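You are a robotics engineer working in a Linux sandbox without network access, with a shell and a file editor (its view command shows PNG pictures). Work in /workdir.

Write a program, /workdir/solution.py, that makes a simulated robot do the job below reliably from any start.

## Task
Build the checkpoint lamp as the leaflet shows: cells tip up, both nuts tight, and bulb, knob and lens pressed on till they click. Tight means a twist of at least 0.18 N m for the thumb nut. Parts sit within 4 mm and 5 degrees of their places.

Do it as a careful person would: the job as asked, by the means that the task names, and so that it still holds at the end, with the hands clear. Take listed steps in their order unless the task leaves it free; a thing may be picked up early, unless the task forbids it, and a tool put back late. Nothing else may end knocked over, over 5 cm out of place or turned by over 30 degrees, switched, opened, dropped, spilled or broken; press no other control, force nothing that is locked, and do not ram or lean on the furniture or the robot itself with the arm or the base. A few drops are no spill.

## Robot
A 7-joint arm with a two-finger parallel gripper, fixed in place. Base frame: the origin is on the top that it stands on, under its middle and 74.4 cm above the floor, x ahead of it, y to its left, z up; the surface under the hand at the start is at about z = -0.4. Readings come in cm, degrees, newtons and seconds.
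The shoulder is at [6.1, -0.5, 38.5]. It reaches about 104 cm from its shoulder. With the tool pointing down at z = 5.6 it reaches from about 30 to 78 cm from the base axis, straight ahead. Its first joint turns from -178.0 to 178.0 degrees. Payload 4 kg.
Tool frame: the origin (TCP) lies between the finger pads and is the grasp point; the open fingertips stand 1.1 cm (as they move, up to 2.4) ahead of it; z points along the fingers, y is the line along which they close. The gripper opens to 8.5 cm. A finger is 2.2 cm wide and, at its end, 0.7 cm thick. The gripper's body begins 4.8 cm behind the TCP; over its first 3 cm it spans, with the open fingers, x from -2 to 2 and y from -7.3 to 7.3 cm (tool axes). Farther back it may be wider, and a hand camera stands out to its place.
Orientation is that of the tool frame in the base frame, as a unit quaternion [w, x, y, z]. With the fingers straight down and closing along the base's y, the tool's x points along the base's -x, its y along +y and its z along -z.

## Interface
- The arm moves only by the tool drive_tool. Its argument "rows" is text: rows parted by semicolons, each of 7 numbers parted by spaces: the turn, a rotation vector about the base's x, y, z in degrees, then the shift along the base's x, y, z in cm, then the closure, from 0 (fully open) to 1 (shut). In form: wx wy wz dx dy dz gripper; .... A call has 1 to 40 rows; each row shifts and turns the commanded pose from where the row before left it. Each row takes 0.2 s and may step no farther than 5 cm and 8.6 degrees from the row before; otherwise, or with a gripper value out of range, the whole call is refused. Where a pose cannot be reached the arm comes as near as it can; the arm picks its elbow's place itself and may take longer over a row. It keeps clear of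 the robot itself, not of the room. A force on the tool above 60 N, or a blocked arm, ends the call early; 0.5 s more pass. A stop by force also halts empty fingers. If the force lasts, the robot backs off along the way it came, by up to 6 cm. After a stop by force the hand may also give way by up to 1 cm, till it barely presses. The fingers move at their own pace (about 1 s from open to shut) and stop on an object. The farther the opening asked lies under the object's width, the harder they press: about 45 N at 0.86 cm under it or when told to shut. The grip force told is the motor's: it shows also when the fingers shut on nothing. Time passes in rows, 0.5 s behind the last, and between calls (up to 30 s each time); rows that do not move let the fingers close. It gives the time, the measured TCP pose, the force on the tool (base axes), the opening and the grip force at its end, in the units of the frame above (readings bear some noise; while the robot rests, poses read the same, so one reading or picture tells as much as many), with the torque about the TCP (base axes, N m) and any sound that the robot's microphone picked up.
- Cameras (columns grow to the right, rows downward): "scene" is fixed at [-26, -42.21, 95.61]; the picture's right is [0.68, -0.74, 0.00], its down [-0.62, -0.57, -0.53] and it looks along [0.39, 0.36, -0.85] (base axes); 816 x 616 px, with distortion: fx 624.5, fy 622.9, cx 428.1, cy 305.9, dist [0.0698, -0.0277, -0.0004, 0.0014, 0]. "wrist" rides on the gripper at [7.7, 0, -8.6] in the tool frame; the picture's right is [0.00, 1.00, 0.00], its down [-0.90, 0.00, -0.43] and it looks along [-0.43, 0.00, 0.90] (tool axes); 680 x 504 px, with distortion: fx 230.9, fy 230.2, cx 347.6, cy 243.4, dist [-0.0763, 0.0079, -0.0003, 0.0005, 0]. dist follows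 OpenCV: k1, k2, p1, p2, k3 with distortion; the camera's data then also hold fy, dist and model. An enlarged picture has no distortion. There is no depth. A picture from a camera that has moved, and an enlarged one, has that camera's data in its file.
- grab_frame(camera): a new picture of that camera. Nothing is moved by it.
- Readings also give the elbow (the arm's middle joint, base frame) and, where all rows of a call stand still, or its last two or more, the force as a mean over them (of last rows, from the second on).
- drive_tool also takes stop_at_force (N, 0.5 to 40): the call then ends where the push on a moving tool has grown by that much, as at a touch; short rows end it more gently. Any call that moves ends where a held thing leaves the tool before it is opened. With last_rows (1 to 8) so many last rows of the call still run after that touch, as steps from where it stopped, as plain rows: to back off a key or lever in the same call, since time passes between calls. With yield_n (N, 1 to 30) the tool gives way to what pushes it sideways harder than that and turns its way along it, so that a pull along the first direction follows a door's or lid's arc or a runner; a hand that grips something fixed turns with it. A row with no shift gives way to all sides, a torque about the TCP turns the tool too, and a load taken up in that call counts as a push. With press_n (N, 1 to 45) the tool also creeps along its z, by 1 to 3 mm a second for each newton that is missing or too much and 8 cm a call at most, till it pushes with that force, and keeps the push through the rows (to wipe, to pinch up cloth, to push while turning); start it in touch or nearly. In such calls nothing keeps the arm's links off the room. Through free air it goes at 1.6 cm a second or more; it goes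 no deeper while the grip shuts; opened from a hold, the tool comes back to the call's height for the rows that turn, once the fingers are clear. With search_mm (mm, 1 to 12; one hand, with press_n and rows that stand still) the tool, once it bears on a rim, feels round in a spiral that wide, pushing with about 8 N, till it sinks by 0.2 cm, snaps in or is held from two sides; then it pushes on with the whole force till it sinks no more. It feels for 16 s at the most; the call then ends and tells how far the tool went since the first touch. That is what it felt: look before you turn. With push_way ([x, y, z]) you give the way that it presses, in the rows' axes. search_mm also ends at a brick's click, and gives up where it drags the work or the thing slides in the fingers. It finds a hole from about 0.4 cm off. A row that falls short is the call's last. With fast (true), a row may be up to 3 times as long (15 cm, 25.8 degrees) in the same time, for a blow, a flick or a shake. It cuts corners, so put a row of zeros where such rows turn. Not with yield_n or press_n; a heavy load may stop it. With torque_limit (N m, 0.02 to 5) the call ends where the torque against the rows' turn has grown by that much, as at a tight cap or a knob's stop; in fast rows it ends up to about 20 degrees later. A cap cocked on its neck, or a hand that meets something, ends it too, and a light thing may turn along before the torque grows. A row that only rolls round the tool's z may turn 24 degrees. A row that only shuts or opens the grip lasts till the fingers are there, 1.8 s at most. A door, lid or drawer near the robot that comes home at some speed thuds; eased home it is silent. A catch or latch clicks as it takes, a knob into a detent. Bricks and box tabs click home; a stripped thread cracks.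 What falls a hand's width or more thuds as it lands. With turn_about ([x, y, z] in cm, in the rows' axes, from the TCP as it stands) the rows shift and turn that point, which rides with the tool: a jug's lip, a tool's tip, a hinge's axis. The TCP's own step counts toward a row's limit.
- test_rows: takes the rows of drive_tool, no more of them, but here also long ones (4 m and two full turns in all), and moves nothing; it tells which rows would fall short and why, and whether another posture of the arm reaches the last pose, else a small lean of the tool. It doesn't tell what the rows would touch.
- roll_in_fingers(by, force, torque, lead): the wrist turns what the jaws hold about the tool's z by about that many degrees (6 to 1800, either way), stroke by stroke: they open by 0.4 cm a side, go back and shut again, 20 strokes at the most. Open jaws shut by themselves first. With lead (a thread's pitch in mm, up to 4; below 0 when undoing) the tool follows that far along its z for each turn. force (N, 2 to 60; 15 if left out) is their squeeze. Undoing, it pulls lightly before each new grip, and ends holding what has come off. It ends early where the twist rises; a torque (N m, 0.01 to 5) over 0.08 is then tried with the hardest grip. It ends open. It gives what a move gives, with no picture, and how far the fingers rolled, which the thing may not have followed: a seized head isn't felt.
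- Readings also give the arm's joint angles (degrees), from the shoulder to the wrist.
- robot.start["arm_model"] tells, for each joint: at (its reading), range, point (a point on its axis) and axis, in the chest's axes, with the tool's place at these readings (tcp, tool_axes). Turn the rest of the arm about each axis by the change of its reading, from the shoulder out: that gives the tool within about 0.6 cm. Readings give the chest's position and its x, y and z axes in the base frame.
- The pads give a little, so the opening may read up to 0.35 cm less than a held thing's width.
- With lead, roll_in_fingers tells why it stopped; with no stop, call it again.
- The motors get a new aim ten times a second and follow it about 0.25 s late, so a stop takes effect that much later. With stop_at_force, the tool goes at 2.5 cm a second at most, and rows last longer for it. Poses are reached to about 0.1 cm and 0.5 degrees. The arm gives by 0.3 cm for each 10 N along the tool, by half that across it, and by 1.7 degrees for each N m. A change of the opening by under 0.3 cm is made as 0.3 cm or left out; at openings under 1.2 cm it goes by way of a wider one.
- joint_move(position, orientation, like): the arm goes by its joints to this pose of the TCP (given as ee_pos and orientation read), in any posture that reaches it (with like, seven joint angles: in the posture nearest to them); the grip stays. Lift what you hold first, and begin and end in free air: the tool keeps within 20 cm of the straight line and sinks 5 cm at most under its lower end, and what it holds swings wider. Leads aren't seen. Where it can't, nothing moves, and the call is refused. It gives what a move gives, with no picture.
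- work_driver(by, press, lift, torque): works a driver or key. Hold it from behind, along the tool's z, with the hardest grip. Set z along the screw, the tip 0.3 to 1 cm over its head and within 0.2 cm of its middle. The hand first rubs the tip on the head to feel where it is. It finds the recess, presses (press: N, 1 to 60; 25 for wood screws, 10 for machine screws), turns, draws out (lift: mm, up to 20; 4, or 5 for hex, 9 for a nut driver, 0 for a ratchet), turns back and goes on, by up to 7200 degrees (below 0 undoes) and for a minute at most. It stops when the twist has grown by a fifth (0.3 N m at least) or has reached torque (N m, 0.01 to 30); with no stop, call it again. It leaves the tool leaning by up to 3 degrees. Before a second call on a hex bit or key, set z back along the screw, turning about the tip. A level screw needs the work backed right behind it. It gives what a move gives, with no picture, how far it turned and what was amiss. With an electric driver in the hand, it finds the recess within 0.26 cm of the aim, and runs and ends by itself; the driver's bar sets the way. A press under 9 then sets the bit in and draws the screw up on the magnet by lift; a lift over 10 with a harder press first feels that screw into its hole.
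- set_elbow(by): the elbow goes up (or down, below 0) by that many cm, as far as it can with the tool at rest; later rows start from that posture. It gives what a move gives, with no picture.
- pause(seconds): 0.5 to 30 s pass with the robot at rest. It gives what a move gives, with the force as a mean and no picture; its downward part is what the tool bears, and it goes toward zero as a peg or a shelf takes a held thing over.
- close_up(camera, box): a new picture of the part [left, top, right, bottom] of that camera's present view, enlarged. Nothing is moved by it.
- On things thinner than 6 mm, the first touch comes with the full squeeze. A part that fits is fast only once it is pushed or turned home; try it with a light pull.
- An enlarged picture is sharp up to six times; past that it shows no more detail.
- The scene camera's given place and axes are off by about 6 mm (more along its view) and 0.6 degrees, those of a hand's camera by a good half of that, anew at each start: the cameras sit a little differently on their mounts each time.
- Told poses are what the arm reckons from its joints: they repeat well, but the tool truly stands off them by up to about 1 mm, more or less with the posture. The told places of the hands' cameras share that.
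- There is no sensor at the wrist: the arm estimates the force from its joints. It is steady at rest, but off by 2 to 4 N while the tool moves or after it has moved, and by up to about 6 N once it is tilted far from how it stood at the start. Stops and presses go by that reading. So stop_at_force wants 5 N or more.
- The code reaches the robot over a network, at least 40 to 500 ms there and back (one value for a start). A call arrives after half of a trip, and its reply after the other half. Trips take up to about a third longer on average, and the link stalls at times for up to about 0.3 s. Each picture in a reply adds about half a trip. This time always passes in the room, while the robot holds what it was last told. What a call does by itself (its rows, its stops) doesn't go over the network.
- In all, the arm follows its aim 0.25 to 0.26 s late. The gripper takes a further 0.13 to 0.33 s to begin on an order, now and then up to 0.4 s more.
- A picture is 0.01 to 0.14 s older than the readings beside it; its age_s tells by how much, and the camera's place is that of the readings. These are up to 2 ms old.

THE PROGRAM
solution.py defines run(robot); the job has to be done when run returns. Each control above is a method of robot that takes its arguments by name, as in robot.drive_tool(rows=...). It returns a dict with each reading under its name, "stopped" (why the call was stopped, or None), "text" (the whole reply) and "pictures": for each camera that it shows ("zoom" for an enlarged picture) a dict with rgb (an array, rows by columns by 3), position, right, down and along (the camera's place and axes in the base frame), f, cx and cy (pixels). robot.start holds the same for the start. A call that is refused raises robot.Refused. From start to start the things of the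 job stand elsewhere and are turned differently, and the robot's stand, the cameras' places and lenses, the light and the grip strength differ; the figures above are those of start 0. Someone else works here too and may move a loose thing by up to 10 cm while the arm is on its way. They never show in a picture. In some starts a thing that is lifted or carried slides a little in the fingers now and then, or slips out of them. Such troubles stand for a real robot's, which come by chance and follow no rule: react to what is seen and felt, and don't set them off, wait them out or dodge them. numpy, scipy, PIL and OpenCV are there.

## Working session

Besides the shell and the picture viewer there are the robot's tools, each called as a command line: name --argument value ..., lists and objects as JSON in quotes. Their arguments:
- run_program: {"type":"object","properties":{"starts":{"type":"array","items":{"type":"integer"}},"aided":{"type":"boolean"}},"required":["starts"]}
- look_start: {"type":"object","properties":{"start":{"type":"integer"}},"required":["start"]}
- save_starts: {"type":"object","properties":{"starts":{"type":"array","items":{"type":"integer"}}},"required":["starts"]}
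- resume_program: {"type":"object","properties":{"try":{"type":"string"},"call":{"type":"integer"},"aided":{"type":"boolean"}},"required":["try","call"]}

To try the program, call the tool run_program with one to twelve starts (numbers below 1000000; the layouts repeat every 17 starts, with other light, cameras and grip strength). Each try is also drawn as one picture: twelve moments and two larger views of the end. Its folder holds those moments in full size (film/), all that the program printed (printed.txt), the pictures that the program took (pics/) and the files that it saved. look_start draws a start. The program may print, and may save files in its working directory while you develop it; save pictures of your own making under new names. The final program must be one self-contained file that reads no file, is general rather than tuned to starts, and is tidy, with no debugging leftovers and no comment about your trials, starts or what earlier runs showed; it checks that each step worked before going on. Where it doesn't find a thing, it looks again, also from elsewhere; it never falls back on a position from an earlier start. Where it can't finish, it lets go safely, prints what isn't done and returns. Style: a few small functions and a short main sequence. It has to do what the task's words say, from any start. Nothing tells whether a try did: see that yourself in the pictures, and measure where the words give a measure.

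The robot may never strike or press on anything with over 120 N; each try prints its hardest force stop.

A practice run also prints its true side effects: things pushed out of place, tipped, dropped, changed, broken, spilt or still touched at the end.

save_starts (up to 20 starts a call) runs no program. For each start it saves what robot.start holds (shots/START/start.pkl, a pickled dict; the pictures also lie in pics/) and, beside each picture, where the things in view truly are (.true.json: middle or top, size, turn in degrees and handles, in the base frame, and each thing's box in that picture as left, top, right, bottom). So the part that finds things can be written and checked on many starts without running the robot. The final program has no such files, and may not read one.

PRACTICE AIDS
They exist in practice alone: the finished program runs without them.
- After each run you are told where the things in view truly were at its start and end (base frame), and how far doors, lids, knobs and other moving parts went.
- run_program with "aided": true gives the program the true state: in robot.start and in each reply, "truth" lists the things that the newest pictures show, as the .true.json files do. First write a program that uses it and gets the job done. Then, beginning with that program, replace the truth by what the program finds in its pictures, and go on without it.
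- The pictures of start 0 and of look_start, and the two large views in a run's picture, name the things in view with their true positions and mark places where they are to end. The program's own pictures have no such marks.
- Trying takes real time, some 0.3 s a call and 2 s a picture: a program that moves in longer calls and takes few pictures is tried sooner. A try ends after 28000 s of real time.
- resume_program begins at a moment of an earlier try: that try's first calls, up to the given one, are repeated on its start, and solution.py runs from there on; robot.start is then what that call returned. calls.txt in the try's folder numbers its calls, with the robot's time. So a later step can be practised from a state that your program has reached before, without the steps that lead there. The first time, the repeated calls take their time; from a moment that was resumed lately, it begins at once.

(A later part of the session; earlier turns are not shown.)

run_program --starts '[1,2,6,9,10,13,14,17]' --aided true

```text
start 1: the program ran to its end; ended at 1220 s after 536 calls; force stops 0; side effects: none; picture: runs/018_start1/film.png
truly, at the start (base frame, cm): lamp base middle [35.7, 0.7, 4.3], turned 76.0 degrees; lamp cell middle [43.6, -16.9, 2.5], turned -148.0 degrees; lamp cell middle [27.2, -20.4, 2.5], turned -128.0 degrees; lamp cell middle [37.9, -16.0, 2.5], turned -156.0 degrees; lamp cell middle [48.1, -26.7, 2.5], turned 176.0 degrees; lamp cover middle [39.4, 37.3, 2.4], turned 164.0 degrees; reflector ring middle [12.2, 44.4, 0.5], turned 137.0 degrees; thumb nut middle [14.4, 12.7, 0.4], turned 160.0 degrees; thumb nut middle [20.6, 14.3, 0.4], turned -8.0 degrees; plug-in bulb middle [29.9, -29.0, 0.7], turned -10.0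 degrees; amber lens middle [14.8, -27.6, 4.3], turned 7.0 degrees; switch knob middle [32.2, 16.9, 0.5], turned 16.0 degrees; leaflet middle [57.9, 6.7, 12.5], turned -89.0 degrees
truly, at the end (base frame, cm): lamp base middle [35.6, 0.7, 4.3], turned 76.0 degrees; lamp cover middle [35.7, 0.8, 7.0], turned -104.0 degrees; reflector ring middle [35.7, 0.8, 8.3], turned 72.0 degrees; thumb nut middle [33.9, -6.5, 8.2], turned 87.0 degrees; thumb nut middle [37.4, 7.9, 8.2], turned -81.0 degrees; plug-in bulb middle [29.9, -29.0, 0.7], turned -10.0 degrees; amber lens middle [13.1, -27.3, 4.3], turned 4.0 degrees; switch knob middle [32.2, 16.9, 0.5], turned 16.0 degrees; leaflet middle [57.9, 6.7, 12.5], turned -89.0 degrees
397 bulb: the fingers met something beside it
416 bulb: the fingers met something beside it
434 bulb: the fingers met something beside it
453 bulb: the fingers met something beside it
472 bulb: the fingers met something beside it
492 bulb: the fingers met something beside it
512 bulb: the fingers met something beside it
533 bulb: the fingers met something beside it
536 Not done: bulb, knob, lens

start 2: the program ran to its end; ended at 1200 s after 503 calls; force stops 0; side effects: none; picture: runs/018_start2/film.png
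truly, at the start (base frame, cm): lamp base middle [39.2, 0.2, 4.0], turned -32.0 degrees; lamp cell middle [56.2, 3.4, 2.1], turned 15.0 degrees; lamp cell middle [62.1, -17.7, 2.1], turned -68.0 degrees; lamp cell middle [51.3, 8.8, 2.1], turned -135.0 degrees; lamp cell middle [60.9, -1.1, 2.1], turned 14.0 degrees; lamp cover middle [25.0, 34.1, 2.0], turned -21.0 degrees; reflector ring middle [7.6, 28.7, 0.2], turned -136.0 degrees; thumb nut middle [42.1, 17.6, 0.1], turned -166.0 degrees; thumb nut middle [16.0, 3.8, 0.1], turned 87.0 degrees; plug-in bulb middle [54.0, -17.5, 0.4], turned -94.0 degrees; amber lens middle [53.1, -40.4, 4.0], turned -45.0 degrees; switch knob middle [37.2, 23.5, 0.1], turned 77.0 degrees; bulb block middle [66.4, -24.1, 0.4], turned -43.0 degrees
truly, at the end (base frame, cm): lamp base middle [39.2, 0.2, 4.0], turned -32.0 degrees; lamp cover middle [39.3, 0.2, 6.7], turned -32.0 degrees; thumb nut middle [45.5, -3.8, 7.9], turned 86.0 degrees; thumb nut middle [32.9, 4.2, 7.9], turned -28.0 degrees; amber lens middle [39.3, 0.2, 11.8], turned -7.0 degrees; switch knob middle [41.5, -6.0, 8.0], turned -131.0 degrees
187 cover: it slipped out of the fingers
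257 thumb nut: it is no longer where it was seen
462 lens: it is nowhere to be seen
503 The lamp is built.

start 6: the program ran to its end; ended at 433 s after 218 calls; force stops 0; side effects: none; picture: runs/018_start6/film.png
truly, at the start (base frame, cm): lamp base middle [35.2, 31.2, 3.9], turned 107.0 degrees; lamp cell middle [52.3, 7.4, 2.0], turned 112.0 degrees; lamp cell middle [15.7, 20.4, 2.0], turned 84.0 degrees; lamp cell middle [13.5, 27.1, 2.0], turned 14.0 degrees; lamp cell middle [21.0, 7.4, 2.0], turned 84.0 degrees; lamp cover middle [43.7, 71.0, 1.9], turned 138.0 degrees; reflector ring middle [14.1, 70.1, 0.0], turned -51.0 degrees; thumb nut middle [17.4, 44.2, -0.1], turned -69.0 degrees; thumb nut middle [21.9, 57.5, -0.1], turned -130.0 degrees; plug-in bulb middle [45.3, -12.2, 0.2], turned 80.0 degrees; amber lens middle [42.1, 4.6, 3.9], turned 163.0 degrees; switch knob middle [24.5, 51.0, 0.0], turned 31.0 degrees; leaflet middle [57.6, 35.6, 13.3], turned -90.0 degrees; bulb block middle [31.0, -2.0, 0.2], turned -87.0 degrees
truly, at the end (base frame, cm): lamp base middle [35.2, 31.2, 3.9], turned 107.0 degrees; lamp cell middle [38.5, 29.4, 3.7], turned -97.0 degrees; lamp cell middle [36.8, 34.5, 3.7], turned -159.0 degrees; lamp cell middle [32.0, 33.0, 3.7], turned 1.0 degrees; lamp cell middle [33.5, 28.0, 3.7], turned 112.0 degrees; lamp cover middle [11.1, 55.8, 2.7], turned 163.0 degrees; reflector ring middle [14.1, 70.1, 0.0], turned -51.0 degrees; thumb nut middle [17.4, 44.2, -0.1], turned -69.0 degrees; thumb nut middle [21.7, 56.8, -0.1], turned -133.0 degrees; plug-in bulb middle [45.3, -12.2, 0.2], turned 80.0 degrees; amber lens middle [42.1, 4.6, 3.9], turned 163.0 degrees; switch knob middle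 [24.5, 51.0, 0.0], turned 31.0 degrees; bulb block middle [31.0, -2.0, 0.2], turned -87.0 degrees
199 cover: the robot refused a move (it found no way there; nothing moved)
201 cover: the robot refused a move (it found no way there; nothing moved)
204 cover: the robot refused a move (it found no way there; nothing moved)
206 cover: the robot refused a move (it found no way there; nothing moved)
208 cover: the robot refused a move (it found no way there; nothing moved)
211 cover: the robot refused a move (it found no way there; nothing moved)
213 cover: the robot refused a move (it found no way there; nothing moved)
215 cover: the robot refused a move (it found no way there; nothing moved)
218 Not done: cover, thumb nut, thumb nut, reflector ring, bulb, knob, lens

start 9: the program ran to its end; ended at 1772 s after 1092 calls; force stops 0; side effects: none; picture: runs/018_start9/film.png
truly, at the start (base frame, cm): lamp base middle [31.2, 4.7, 4.3], turned -104.0 degrees; lamp cell middle [41.8, -28.3, 2.3], turned 53.0 degrees; lamp cell middle [-1.5, -16.7, 2.3], turned 61.0 degrees; lamp cell middle [22.1, -38.4, 2.3], turned 99.0 degrees; lamp cell middle [37.3, -19.6, 2.3], turned -20.0 degrees; lamp cover middle [45.8, 26.7, 2.2], turned -103.0 degrees; reflector ring middle [25.6, 40.6, 0.3], turned 168.0 degrees; thumb nut middle [42.8, 5.7, 0.2], turned 14.0 degrees; thumb nut middle [25.0, 28.4, 0.2], turned 78.0 degrees; plug-in bulb middle [35.3, -26.1, 0.5], turned 125.0 degrees; amber lens middle [17.7, -14.6, 4.3], turned -127.0 degrees; switch knob middle [16.8, 20.4, 0.2], turned 122.0 degrees; leaflet middle [58.1, -2.7, 13.0], turned -105.0 degrees
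truly, at the end (base frame, cm): lamp base middle [31.8, 4.2, 4.3], turned -101.0 degrees; lamp cover middle [31.7, 4.3, 7.1], turned -101.0 degrees; reflector ring middle [25.6, 40.6, 0.3], turned 168.0 degrees; thumb nut middle [39.2, 33.1, 0.2], turned -24.0 degrees; thumb nut middle [33.2, 11.8, 8.3], turned 117.0 degrees; plug-in bulb middle [35.3, -26.1, 0.5], turned 125.0 degrees; amber lens middle [17.7, -14.6, 4.3], turned -127.0 degrees; switch knob middle [16.8, 20.4, 0.2], turned 122.0 degrees; leaflet middle [58.1, -2.7, 13.0], turned -105.0 degrees
139 cell: it is no longer where it was seen
385 thumb nut: it could not be gripped as needed
486 thumb nut: it could not be gripped as needed
586 thumb nut: it could not be gripped as needed
687 thumb nut: it could not be gripped as needed
787 thumb nut: it could not be gripped as needed
888 thumb nut: it could not be gripped as needed
990 thumb nut: it could not be gripped as needed
1090 thumb nut: it could not be gripped as needed
1092 Not done: thumb nut, reflector ring, bulb, knob, lens

start 10: the program ran to its end; ended at 1098 s after 388 calls; force stops 0; side effects: none; picture: runs/018_start10/film.png
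truly, at the start (base frame, cm): lamp base middle [29.7, 27.3, 4.8], turned -28.0 degrees; lamp cell middle [26.4, 11.2, 2.8], turned -127.0 degrees; lamp cell middle [22.9, 3.3, 2.8], turned 107.0 degrees; lamp cell middle [31.1, 0.8, 2.8], turned -58.0 degrees; lamp cell middle [47.5, -11.8, 2.8], turned -81.0 degrees; lamp cover middle [37.1, 53.8, 2.7], turned -89.0 degrees; reflector ring middle [16.6, 52.3, 0.8], turned 30.0 degrees; thumb nut middle [48.6, 59.3, 0.7], turned 76.0 degrees; thumb nut middle [26.9, 44.9, 0.7], turned -78.0 degrees; plug-in bulb middle [42.9, -2.1, 1.0], turned 64.0 degrees; amber lens middle [39.4, 7.9, 4.8], turned -176.0 degrees; switch knob middle [24.9, 53.9, 0.7], turned -151.0 degrees; leaflet middle [58.4, 28.7, 12.9], turned -88.0 degrees; bulb block middle [30.7, -9.4, 1.0], turned -89.0 degrees
truly, at the end (base frame, cm): lamp base middle [29.7, 27.2, 4.8], turned -28.0 degrees; lamp cover middle [29.9, 27.2, 7.6], turned -28.0 degrees; reflector ring middle [16.6, 52.3, 0.8], turned 30.0 degrees; thumb nut middle [22.9, 30.9, 8.8], turned -149.0 degrees; thumb nut middle [36.6, 23.6, 8.8], turned 18.0 degrees; plug-in bulb middle [42.9, -2.1, 1.0], turned 64.0 degrees; amber lens middle [39.4, 7.9, 4.8], turned -176.0 degrees; switch knob middle [24.9, 53.9, 0.7], turned -151.0 degrees; bulb block middle [30.7, -9.4, 1.0], turned -89.0 degrees
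183 cover: it is no longer where it was seen
330 reflector ring: the robot refused a move (it found no way there; nothing moved)
338 reflector ring: the robot refused a move (it found no way there; nothing moved)
346 reflector ring: the robot refused a move (it found no way there; nothing moved)
354 reflector ring: the robot refused a move (it found no way there; nothing moved)
362 reflector ring: the robot refused a move (it found no way there; nothing moved)
370 reflector ring: the robot refused a move (it found no way there; nothing moved)
378 reflector ring: the robot refused a move (it found no way there; nothing moved)
386 reflector ring: the robot refused a move (it found no way there; nothing moved)
388 Not done: reflector ring, bulb, knob, lens

start 13: the program ran to its end; ended at 729 s after 357 calls; force stops 0; side effects: none; picture: runs/018_start13/film.png
truly, at the start (base frame, cm): lamp base middle [25.5, 12.6, 4.8], turned -95.0 degrees; lamp cell middle [28.8, -10.5, 2.9], turned 164.0 degrees; lamp cell middle [10.4, -25.4, 2.9], turned 81.0 degrees; lamp cell middle [16.7, -31.0, 2.9], turned -29.0 degrees; lamp cell middle [23.8, -4.9, 2.9], turned 18.0 degrees; lamp cover middle [33.8, 37.2, 2.8], turned -89.0 degrees; reflector ring middle [16.0, 42.3, 0.8], turned -14.0 degrees; thumb nut middle [22.1, 30.9, 0.7], turned -119.0 degrees; thumb nut middle [6.8, 32.4, 0.7], turned -60.0 degrees; plug-in bulb middle [38.6, -27.3, 1.0], turned 110.0 degrees; amber lens middle [37.8, -10.1, 4.8], turned 164.0 degrees; switch knob middle [49.6, 33.3, 0.7], turned 117.0 degrees; leaflet middle [54.8, 6.8, 12.3], turned -90.0 degrees
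truly, at the end (base frame, cm): lamp base middle [28.4, 11.7, 4.8], turned -80.0 degrees; lamp cover middle [28.4, 11.7, 7.7], turned -80.0 degrees; reflector ring middle [16.0, 42.3, 0.8], turned -14.0 degrees; thumb nut middle [27.0, 19.5, 9.0], turned 166.0 degrees; thumb nut middle [6.8, 32.4, 0.7], turned -60.0 degrees; plug-in bulb middle [38.6, -27.3, 1.0], turned 110.0 degrees; amber lens middle [37.8, -10.1, 4.8], turned 164.0 degrees; switch knob middle [49.6, 33.3, 0.7], turned 117.0 degrees; leaflet middle [54.8, 6.8, 12.3], turned -90.0 degrees
278 thumb nut: the robot refused a move (it found no way there; nothing moved)
289 thumb nut: the robot refused a move (it found no way there; nothing moved)
300 thumb nut: the robot refused a move (it found no way there; nothing moved)
311 thumb nut: the robot refused a move (it found no way there; nothing moved)
322 thumb nut: the robot refused a move (it found no way there; nothing moved)
333 thumb nut: the robot refused a move (it found no way there; nothing moved)
344 thumb nut: the robot refused a move (it found no way there; nothing moved)
355 thumb nut: the robot refused a move (it found no way there; nothing moved)
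357 Not done: thumb nut, reflector ring, bulb, knob, lens

start 14: the program ran to its end; ended at 1558 s after 1040 calls; force stops 0; side effects: none; picture: runs/018_start14/film.png
truly, at the start (base frame, cm): lamp base middle [16.7, -23.1, 4.3], turned 52.0 degrees; lamp cell middle [-7.2, -44.9, 2.4], turned 160.0 degrees; lamp cell middle [-4.9, -24.9, 2.4], turned -68.0 degrees; lamp cell middle [8.7, -60.9, 2.4], turned -104.0 degrees; lamp cell middle [-12.0, -41.8, 2.4], turned 114.0 degrees; lamp cover middle [39.9, -12.3, 2.3], turned -38.0 degrees; reflector ring middle [33.3, 12.9, 0.4], turned -114.0 degrees; thumb nut middle [26.0, -31.1, 0.3], turned -5.0 degrees; thumb nut middle [45.2, 1.3, 0.3], turned 91.0 degrees; plug-in bulb middle [9.2, -69.6, 0.6], turned -73.0 degrees; amber lens middle [3.7, -39.0, 4.3], turned -34.0 degrees; switch knob middle [5.3, -18.2, 0.3], turned -4.0 degrees; leaflet middle [35.2, -46.0, 12.9], turned -130.0 degrees
truly, at the end (base frame, cm): lamp base middle [17.2, -23.4, 4.3], turned 47.0 degrees; lamp cover middle [17.2, -23.4, 7.1], turned -133.0 degrees; reflector ring middle [33.3, 12.9, 0.4], turned -114.0 degrees; thumb nut middle [60.0, -14.4, 0.3], turned 87.0 degrees; thumb nut middle [47.0, 0.0, 0.3], turned 92.0 degrees; plug-in bulb middle [9.2, -69.6, 0.6], turned -73.0 degrees; amber lens middle [3.7, -39.0, 4.3], turned -34.0 degrees; switch knob middle [5.3, -18.2, 0.3], turned -4.0 degrees; stub aerial middle [41.9, 18.5, 3.8], turned -130.0 degrees; battery pack middle [52.6, 12.8, 3.7], turned -130.0 degrees; battery pack middle [56.6, 9.5, 3.7], turned -130.0 degrees; stub aerial middle [44.6, 21.8, 3.8], turned -130.0 degrees
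105 cell: it is no longer where it was seen
338 thumb nut: it could not be gripped as needed
438 thumb nut: it could not be gripped as needed
537 thumb nut: it could not be gripped as needed
637 thumb nut: it could not be gripped as needed
738 thumb nut: it could not be gripped as needed
838 thumb nut: it could not be gripped as needed
938 thumb nut: it could not be gripped as needed
1038 thumb nut: it could not be gripped as needed
1040 Not done: thumb nut, thumb nut, reflector ring, bulb, knob, lens

start 17: the program ran to its end; ended at 1539 s after 644 calls; force stops 0; side effects: none; picture: runs/018_start17/film.png
truly, at the start (base frame, cm): lamp base middle [27.7, -8.7, 4.3], turned -108.0 degrees; lamp cell middle [14.2, -32.8, 2.4], turned -26.0 degrees; lamp cell middle [33.2, -48.2, 2.4], turned -16.0 degrees; lamp cell middle [32.6, -26.6, 2.4], turned 71.0 degrees; lamp cell middle [19.9, -23.8, 2.4], turned -54.0 degrees; lamp cover middle [39.9, 19.9, 2.3], turned -133.0 degrees; reflector ring middle [20.6, 35.7, 0.5], turned 48.0 degrees; thumb nut middle [14.2, 12.0, 0.4], turned -17.0 degrees; thumb nut middle [18.9, 20.2, 0.4], turned 76.0 degrees; plug-in bulb middle [1.6, -27.9, 0.6], turned 34.0 degrees; amber lens middle [23.9, -34.7, 4.3], turned 117.0 degrees; switch knob middle [41.6, 2.4, 0.4], turned -164.0 degrees; bulb block middle [19.9, -45.3, 0.6], turned -98.0 degrees; leaflet middle [51.9, -17.6, 12.4], turned -97.0 degrees
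truly, at the end (base frame, cm): lamp base middle [29.3, -9.1, 4.3], turned -112.0 degrees; lamp cover middle [29.2, -9.1, 7.0], turned -112.0 degrees; thumb nut middle [26.4, -16.0, 8.3], turned 151.0 degrees; thumb nut middle [32.1, -2.1, 8.3], turned -100.0 degrees; amber lens middle [29.2, -9.1, 12.2], turned 154.0 degrees; switch knob middle [23.5, -12.3, 8.3], turned -9.0 degrees; leaflet middle [51.9, -17.6, 12.4], turned -97.0 degrees
81 cell: it slipped out of the fingers
96 cell: it is no longer where it was seen
251 cell: it slipped out of the fingers
644 The lamp is built.
```

```bash
cd /workdir && ls && mkdir -p old/v3 && cp src/*.py old/v3/ && wc src/*.py && cat src/a.py
```

```text
__pycache__
build.sh
data
dev
m.png
m2.png
m3.png
mont.py
old
pics
runs
shots
solution.py
src
start0
  388  2133 17453 src/a.py
  829  4440 37041 src/b.py
   76   590  5064 src/hooks.py
 1293  7163 59558 total
"""Builds the checkpoint lamp: cells, cover, thumb nuts, reflector ring, bulb, knob and lens.

Parts are found by matching drawings of them to the wrist camera's pictures and measured by
their edges. Lengths are in cm and angles in degrees; a pose is a 4 x 4 matrix in the base frame.
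"""
from collections import namedtuple
from dataclasses import dataclass, replace
from itertools import product

import cv2
import numpy as np
from scipy import ndimage
from scipy.spatial.transform import Rotation


class Failed(Exception):
    """A step could not be done."""


# ---------------------------------------------------------------- poses

def shift(x=0, y=0, z=0):
    pose = np.eye(4)
    pose[:3, 3] = x, y, z
    return pose


def turn(x=0, y=0, z=0):
    pose = np.eye(4)
    pose[:3, :3] = cv2.Rodrigues(np.radians([x, y, z]))[0]
    return pose


def moved(pose, points):
    return points @ np.swapaxes(pose[..., :3, :3], -1, -2) + pose[..., None, :3, 3]


def difference(start, end):
    """The turn and the shift, in base axes, that lead from one pose to another."""
    rotation = Rotation.from_matrix(end[:3, :3] @ start[:3, :3].T)
    return np.r_[rotation.as_rotvec(degrees=True), end[:3, 3] - start[:3, 3]]


inverse, length = np.linalg.inv, np.linalg.norm


# ---------------------------------------------------------------- the kit

# Colours as they differ from the table's: log brightness, log red/green, log green/blue.
YELLOW, OCHRE, ORANGE, RED = (.05, .12, .7), (-.7, .15, .45), (-.25, .5, .55), (-.3, .55, -.1)
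WHITE, GREY, BLACK, HOLE = (.35, -.09, -.22), (.15, -.05, -.13), (-.7, -.05, -.15), (-1.3, -.1, -.25)
BLUE, LEMON = (-.45, -.08, -.3), (.35, 0, .2)

Piece = namedtuple('Piece', 'colour points')


def lathe(colour, *profile, at=(0, 0)):
    """A convex turned piece, from pairs of radius and height."""
    circle = np.exp(2j * np.pi * np.arange(48) / 48)
    rims = [np.c_[at[0] + r * circle.real, at[1] + r * circle.imag, [h] * 48] for r, h in profile]
    return Piece(colour, np.vstack(rims))


def slab(colour, x, y, *heights):
    return Piece(colour, np.array(list(product((-x, x), (-y, y), heights))))


@dataclass(eq=False)
class Kind:
    """A part at its nominal size, upright, with the origin in the middle of its foot."""
    name: str
    pieces: list
    grip_height: float
    grip_width: float
    grip_depth: float
    entry: float = 0
    drop: float = 0
    top: float = 0
    spins: tuple = tuple(range(0, 360, 10))


BASE_TOP, COVER_TOP, STUD_TOP, SOCKET_TOP = 4.9, 8.23, 10, 10.66
BORES = list(product((-2.8, 2.8), (-2.7, 2.7)))
STUDS = [(-8, 0), (8, 0)]
PIN = (5.5, -4.25)

BASE = Kind('base', [slab(BLACK, 12, 7.5, .3, .8), slab(OCHRE, 10.5, 6, 1.2, BASE_TOP),
                     slab(YELLOW, 10.5, 6, BASE_TOP),
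                     *[lathe(OCHRE, (1.72, BASE_TOP), at=at) for at in BORES],
                     *[lathe(GREY, (.32, COVER_TOP), (.32, 9.6), (.2, STUD_TOP), at=at) for at in STUDS]],
            4.2, 5.15, .8, top=BASE_TOP, spins=(46, 134, 226, 314))
COVER = Kind('cover', [slab(OCHRE, 10.5, 6, 0, 3.33), slab(YELLOW, 10.5, 6, 3.33),
                       *[lathe(HOLE, (.43, 3.33), at=at) for at in STUDS],
                       lathe(BLACK, (3.91, 3.33), (3.91, 3.96)), lathe(OCHRE, (3.45, 3.96)),
                       lathe(GREY, (.26, 4.43), at=PIN), lathe(BLACK, (1.49, 3.33), (1.49, 5.76)),
                       lathe(HOLE, (.62, 5.76))], 4.7, 2.98, 1.05, entry=5.1, top=3.33)
CELL = Kind('cell', [lathe(BLUE, (1.67, 0), (1.67, 4.1)), lathe(GREY, (1.67, 4.1), (1.67, 5.6)),
                     lathe(WHITE, (1.6, 5.7))], 4.8, 3.3, 1.2, entry=3.1)
NUT = Kind('thumb nut', [lathe(BLACK, (.8, 0), (.8, .55)), lathe(BLACK, (1.33, .55), (1.33, 1.5), (1.23, 1.6)),
                         lathe(HOLE, (.33, 1.6))], 1.05, 2.66, .7, entry=1.77)
RING = Kind('reflector ring', [lathe(GREY, (2.8, .9), (1.9, 1.8)), lathe(WHITE, (1.9, 1.8)),
                               lathe(BLACK, (1.58, 1.8))], .55, 5.6, .4, entry=2.43, drop=.7)
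BULB = Kind('bulb', [lathe(GREY, (.57, 0), (.57, 1.2)), lathe(WHITE, (1.1, 1.2), (1.1, 2.25)),
                     *[lathe(LEMON, (1.11, h), (1.11, h + .55)) for h in (2.25, 3.2, 4.15)],
                     *[lathe(WHITE, (1.11, h), (1.11, h + .4)) for h in (2.8, 3.75)],
                     lathe(WHITE, (1.1, 4.7), (1.1, 5.12), (.82, 5.4))], 3.9, 2.2, .8, entry=1.2)
KNOB = Kind('knob', [lathe(RED, (.84, 0), (.8, 1.55), (.65, 1.7))], 1.1, 1.65, .6, entry=1.1)
LENS = Kind('lens', [lathe(ORANGE, (4.35, 0), (4.27, 7.44), (3.75, 8.08)), lathe(BLACK, (1.38, 8.08), (1.38, 10))],
            9.1, 2.8, .8, entry=.63)
STUD = Kind('stud', [lathe(GREY, (.32, 0), (.32, 1.37), (.2, 1.77))], 0, 0, 0)
SLABS = (BASE, COVER)


@dataclass(eq=False)
class Part:
    kind: Kind
    pose: np.ndarray
    scale: float
    score: float = 0

    def pieces(self):
        return [Piece(colour, moved(self.pose, points * self.scale)) for colour, points in self.kind.pieces]

    def points(self):
        return np.vstack([piece.points for piece in self.pieces()])

    def middle(self):
        points = self.points()
        return (points.min(0) + points.max(0)) / 2

    def tipped(self):
        """0 for a part that stands, 90 for one on its side and 180 for one on its head."""
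        return 90 * round(1 - self.pose[2, 2])

    def is_oblong(self):
        return self.kind in SLABS or self.tipped() == 90

    def at(self, x, y, z):
        return self.pose @ shift(*np.multiply((x, y, z), self.scale))


def resting(kind, scale, level, tipped, yaw):
    """The part resting at a level, tipped by 0, 90 or 180 degrees, with its middle over the origin."""
    part = Part(kind, turn(z=yaw) @ turn(y=tipped), scale)
    lowest = part.points()[:, 2].min() if tipped else 0
    return replace(part, pose=shift(*-part.middle()[:2], level - lowest) @ part.pose)


# ---------------------------------------------------------------- pictures

COLOUR_WEIGHTS = np.array([1, 3, 1.7], np.float32)
TO_COLOUR = np.array([[1 / 3, 1, 0], [1 / 3, -1, 1], [1 / 3, 0, -1]], np.float32) * COLOUR_WEIGHTS


class View:
    """An enlarged wrist picture. All views share one mount: the camera's pose against its told one."""

    def __init__(self, picture, mount):
        axes = np.array([picture['right'], picture['down'], picture['along']]).T
        self.told = shift(*picture['position']) @ turn(*Rotation.from_matrix(axes).as_rotvec(degrees=True))
        self.mount, self.f, self.centre = mount, picture['f'], (picture['cx'], picture['cy'])
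        self.image = cv2.GaussianBlur(np.log(np.float32(picture['rgb']) + 12) @ TO_COLOUR, (0, 0), 1)
        self.clear = np.pad(np.ones(np.subtract(self.image.shape[:2], 4), np.uint8), 2)

    def camera(self):
        return self.told @ self.mount

    def eye(self):
        return self.camera()[:3, 3]

    def project(self, points):
        local = moved(inverse(self.camera()), points)
        return local[:, :2] / np.maximum(local[:, 2:], 1) * self.f + self.centre

    def hide(self, points):
        fill(self.clear, self.project(points), 0)


def fill(canvas, pixels, value):
    hull = cv2.convexHull(np.float32(pixels))
    cv2.fillConvexPoly(canvas, np.int32(np.round(hull * 16)), float(value), shift=4)


def draw(parts, eye, project, shape):
    """For each pixel the number of the piece that is seen there, or -1. The parts stand on one axis."""
    clouds = [piece.points for part in parts for piece in part.pieces()]
    levels = [(points - eye) @ parts[0].pose[:3, 2] for points in clouds]
    canvas = np.full(shape, -1, np.int16)
    for k in np.argsort([k / 100 - max(level.min(), -level.max()) for k, level in enumerate(levels)]):
        fill(canvas, project(clouds[k]), k)
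    return canvas


def sample(image, pixels):
    mode = cv2.INTER_CUBIC if image.ndim == 3 else cv2.INTER_NEAREST
    return cv2.remap(image, np.float32(pixels), None, mode)


def steepness(image):
    return length(cv2.morphologyEx(image, cv2.MORPH_GRADIENT, np.ones((3, 3))), axis=2)


def with_edges(image):
    return np.dstack([image, .8 * cv2.blur(np.tanh(2 * steepness(image)), (3, 3))])


def likeness(image, pieces, drawing, window):
    """For each place of a drawing in an image, how well the two agree within the window; 1 at best."""
    def correlate(picture, kernel):
        return cv2.matchTemplate(picture, kernel, cv2.TM_CCORR)

    colours = with_edges(np.float32([piece.colour for piece in pieces] + [(0, 0, 0)])[drawing] * COLOUR_WEIGHTS)
    colours = (colours - colours[window].mean(0)) * window[..., None]
    window = np.float32(window)
    spread = correlate((image ** 2).sum(2), window)
    spread -= sum(correlate(channel, window) ** 2 for channel in cv2.split(image)) / window.sum()
    expected = (colours ** 2).sum() + 1e-6
    return correlate(image, colours) / np.sqrt(expected * (np.abs(spread) + expected / 10))


def surround(drawing):
    """The drawn pixels and a margin round them."""
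    drawn = drawing >= 0
    return cv2.distanceTransform(np.uint8(~drawn), cv2.DIST_L2, 3) < .25 * np.sqrt(drawn.sum())


def resemblance(view, part, others=()):
    pieces = [piece for thing in (part, *others) for piece in thing.pieces()]
    pixels = view.project(part.points())
    step = np.ptp(pixels, axis=0).max() / 40
    corner = (pixels.min(0) + pixels.max(0)) / 2 - 30 * step
    grid = corner + step * np.mgrid[:61, :61].T
    drawing = draw([part, *others], view.eye(), lambda points: (view.project(points) - corner) / step, (61, 61))
    window = surround(drawing) & (sample(view.clear, grid) > 0)
    return likeness(with_edges(sample(view.image, grid)), pieces, drawing, window).item() if window.any() else 0


class Chart:
    """A square grid over the table."""

    def __init__(self, centre, radius, step):
        self.corner, self.step = np.subtract(centre[:2], radius), step
        self.shape = (int(2 * radius / step) + 1,) * 2

    def project(self, points):
        return (points[..., :2] - self.corner) / self.step

    def places(self):
        return self.corner + self.step * np.indices(self.shape).T

    def mosaic(self, views, level):
        """The views laid onto one level, and how well each place is seen."""
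        total, weights = np.zeros((*self.shape, 3), np.float32), np.full(self.shape, 1e-9, np.float32)
        points = np.c_[self.places().reshape(-1, 2), np.full(weights.size, level)]
        for view in views:
            weight = sight(view, points.reshape(*self.shape, 3))
            total += weight[..., None] * sample(view.image, view.project(points).reshape(*self.shape, 2))
            weights += weight
        return total / weights[..., None], weights


def sight(view, points):
    """How well a view shows a grid of points: best from near, from above and away from its borders."""
    rays = view.eye() - points
    distance = length(rays, axis=2)
    border = cv2.distanceTransform(view.clear, cv2.DIST_L2, 3)
    border = sample(border, view.project(points.reshape(-1, 3)).reshape(*distance.shape, 2))
    return np.float32(np.minimum(border / 30, 1) ** 2 * (rays[..., 2] / distance) ** 4 * (50 / distance) ** 2)


# ---------------------------------------------------------------- measuring by edges

Edges = namedtuple('Edges', 'view points normals pixels weights')
X, Y, Z, ROLL, PITCH, YAW, SIZE = range(7)
MOUNT = list(range(7, 13))
LEEWAY = np.array([2, 2, 2, 20, 20, 20, .05, .4, .4, .4, .4, .4, .4])


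def outline(view, points):
    """Evenly spaced points on the contour of a convex piece, and their outward normals in the picture."""
    pixels = view.project(points)
    hull = cv2.convexHull(np.float32(pixels), returnPoints=False)[:, 0]
    hull = np.r_[hull, hull[0]]
    sides = np.diff(pixels[hull], axis=0)
    way = np.r_[0, np.cumsum(length(sides, axis=1) + 1e-9)]
    count = int(np.clip(way[-1] / 5, 12, 120))
    marks = (np.arange(count) + .5) * way[-1] / count
    side = np.searchsorted(way, marks) - 1
    normals = sides[side][:, ::-1] * (1, -1) / np.diff(way)[side, None]
    return np.array([np.interp(marks, way, column) for column in points[hull].T]).T, normals


def find_edges(view, part, others, reach):
    """The picture's edges that lie within reach of the part's visible contours."""
    contours = [outline(view, piece.points) for piece in part.pieces()]
    owner = np.concatenate([[k] * len(contour[0]) for k, contour in enumerate(contours)])
    points, normals = map(np.vstack, zip(*contours))
    per_cm = view.f / length(view.eye() - part.middle())
    span = max(2.5, reach * per_cm)
    offsets = np.arange(-span - 2, span + 2.1, .5)
    pixels = view.project(points)
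    lines = pixels[:, None] + normals[:, None] * offsets[:, None]
    on_top = sample(draw([part, *others], view.eye(), view.project, view.clear.shape), (pixels - 1.5 * normals)[None])[0]
    visible = (on_top == owner) & sample(view.clear, lines).all(1)
    profiles = sample(view.image, lines)
    contrast = length(profiles[:, 2:] - profiles[:, :-2], axis=2)
    peak = np.argmax((contrast * np.exp(-.7 * (offsets[1:-1] / span) ** 2))[:, 2:-2], axis=1) + 2
    before, top, after = (contrast[np.arange(len(peak)), peak + k] for k in (-2, 0, 2))
    offset = offsets[peak + 1] + np.clip((after - before) / np.maximum(4 * top - 2 * (before + after), 1e-6), -1, 1)
    found = pixels + normals * offset[:, None]
    own = moved(inverse(part.pose), points) / part.scale
    return Edges(view, own[visible], normals[visible] / span, found[visible], np.clip(top[visible] / .05, 0, 1) ** 2)


def misses(edges, part):
    """How far each edge lies from its contour, as a share of the reach."""
    return np.concatenate([((e.view.project(moved(part.pose, e.points * part.scale)) - e.pixels) * e.normals).sum(1)
                           for e in edges])


def fit(views, part, free, others=(), reaches=(.5, .3, .15, .1)):
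    """The part adjusted in the free ways till it meets the edges; its score is the share that it meets."""
    mount, middle = views[0].mount.copy(), shift(*part.middle())

    def adjusted(values):
        change = np.zeros(len(LEEWAY))
        change[free] = values * LEEWAY[free]
        views[0].mount[:] = mount @ shift(*change[7:10]) @ turn(*change[10:])
        pose = shift(*change[:3]) @ middle @ turn(*change[3:6]) @ inverse(middle) @ part.pose
        return Part(part.kind, pose, part.scale + change[SIZE])

    values, unit = np.zeros(len(free)), np.eye(len(free))
    for reach in reaches:
        edges = [find_edges(view, adjusted(values), others, reach) for view in views]
        strength = np.concatenate([e.weights for e in edges])
        miss = misses(edges, adjusted(values))
        slopes = np.array([misses(edges, adjusted(values + 1e-4 * step)) - miss for step in unit]) / 1e-4
        step = np.zeros(len(free))
        for spread in (1, .5, .25, .25, .25):
            weighted = slopes * strength / (spread ** 2 + (miss + step @ slopes) ** 2)
            step = -np.linalg.solve(weighted @ slopes.T + unit, weighted @ miss + values)
        values += step
    result = adjusted(values)
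    met = strength * np.exp(-(misses(edges, result) / .5) ** 2)
    return replace(result, score=met.sum() / (len(met) + 3))


# ---------------------------------------------------------------- finding

def seeds(views, shapes, centre, radius):
    """Rough poses at which a mosaic of the views looks like one of these shapes seen from above."""
    size = length(np.ptp(shapes[0].points()[:, :2], axis=0))
    chart = Chart(centre, radius + size, np.clip(size / 40, .2, .5))
    stencil = Chart((0, 0), round(.7 * size / chart.step) * chart.step, chart.step)
    heights = [piece.points[:, 2].mean() for piece in shapes[0].pieces()]
    drawing = draw(shapes[:1], (0, 0, 100), stencil.project, stencil.shape)
    image, seen = chart.mosaic(views, np.median(np.take(heights, drawing[drawing >= 0])))
    image, scores = with_edges(image), []
    for shape in shapes:
        drawing = draw([shape], (0, 0, 100), stencil.project, stencil.shape)
        scores.append(likeness(image, shape.pieces(), drawing, surround(drawing)))
    best, which = np.max(scores, axis=0), np.argmax(scores, axis=0)
    peaks = np.argwhere((best == ndimage.maximum_filter(best, stencil.shape[0] // 2)) & (best > .2))
    found = []
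    for row, column in sorted(peaks, key=lambda peak: -best[tuple(peak)])[:25]:
        shape = shapes[which[row, column]]
        place = chart.corner - stencil.corner + chart.step * np.array([column, row])
        found.append(replace(shape, pose=shift(*place) @ shape.pose, score=best[row, column]))
    return found


def measure(views, part, others=()):
    """The part fitted to the best views from up to three sides, scored by its edges and its colours."""
    quality = np.array([sight(view, part.middle()[None, None]).item() for view in views])
    best = []
    for k in np.argsort(-quality):
        if quality[k] >= .1 * quality.max() and all(length(views[k].eye() - view.eye()) > 5 for view in best):
            best.append(views[k])
    part = fit(best[:3], part, [X, Y] + [YAW] * part.is_oblong(), others)
    return replace(part, score=part.score * np.mean([resemblance(view, part, others) for view in best[:3]]))


def end_for_end(part):
    return replace(part, pose=shift(*part.middle()) @ turn(z=180) @ shift(*-part.middle()) @ part.pose)


def best_of(parts):
    return max(filter(None, parts), key=lambda part: part.score, default=None)
```

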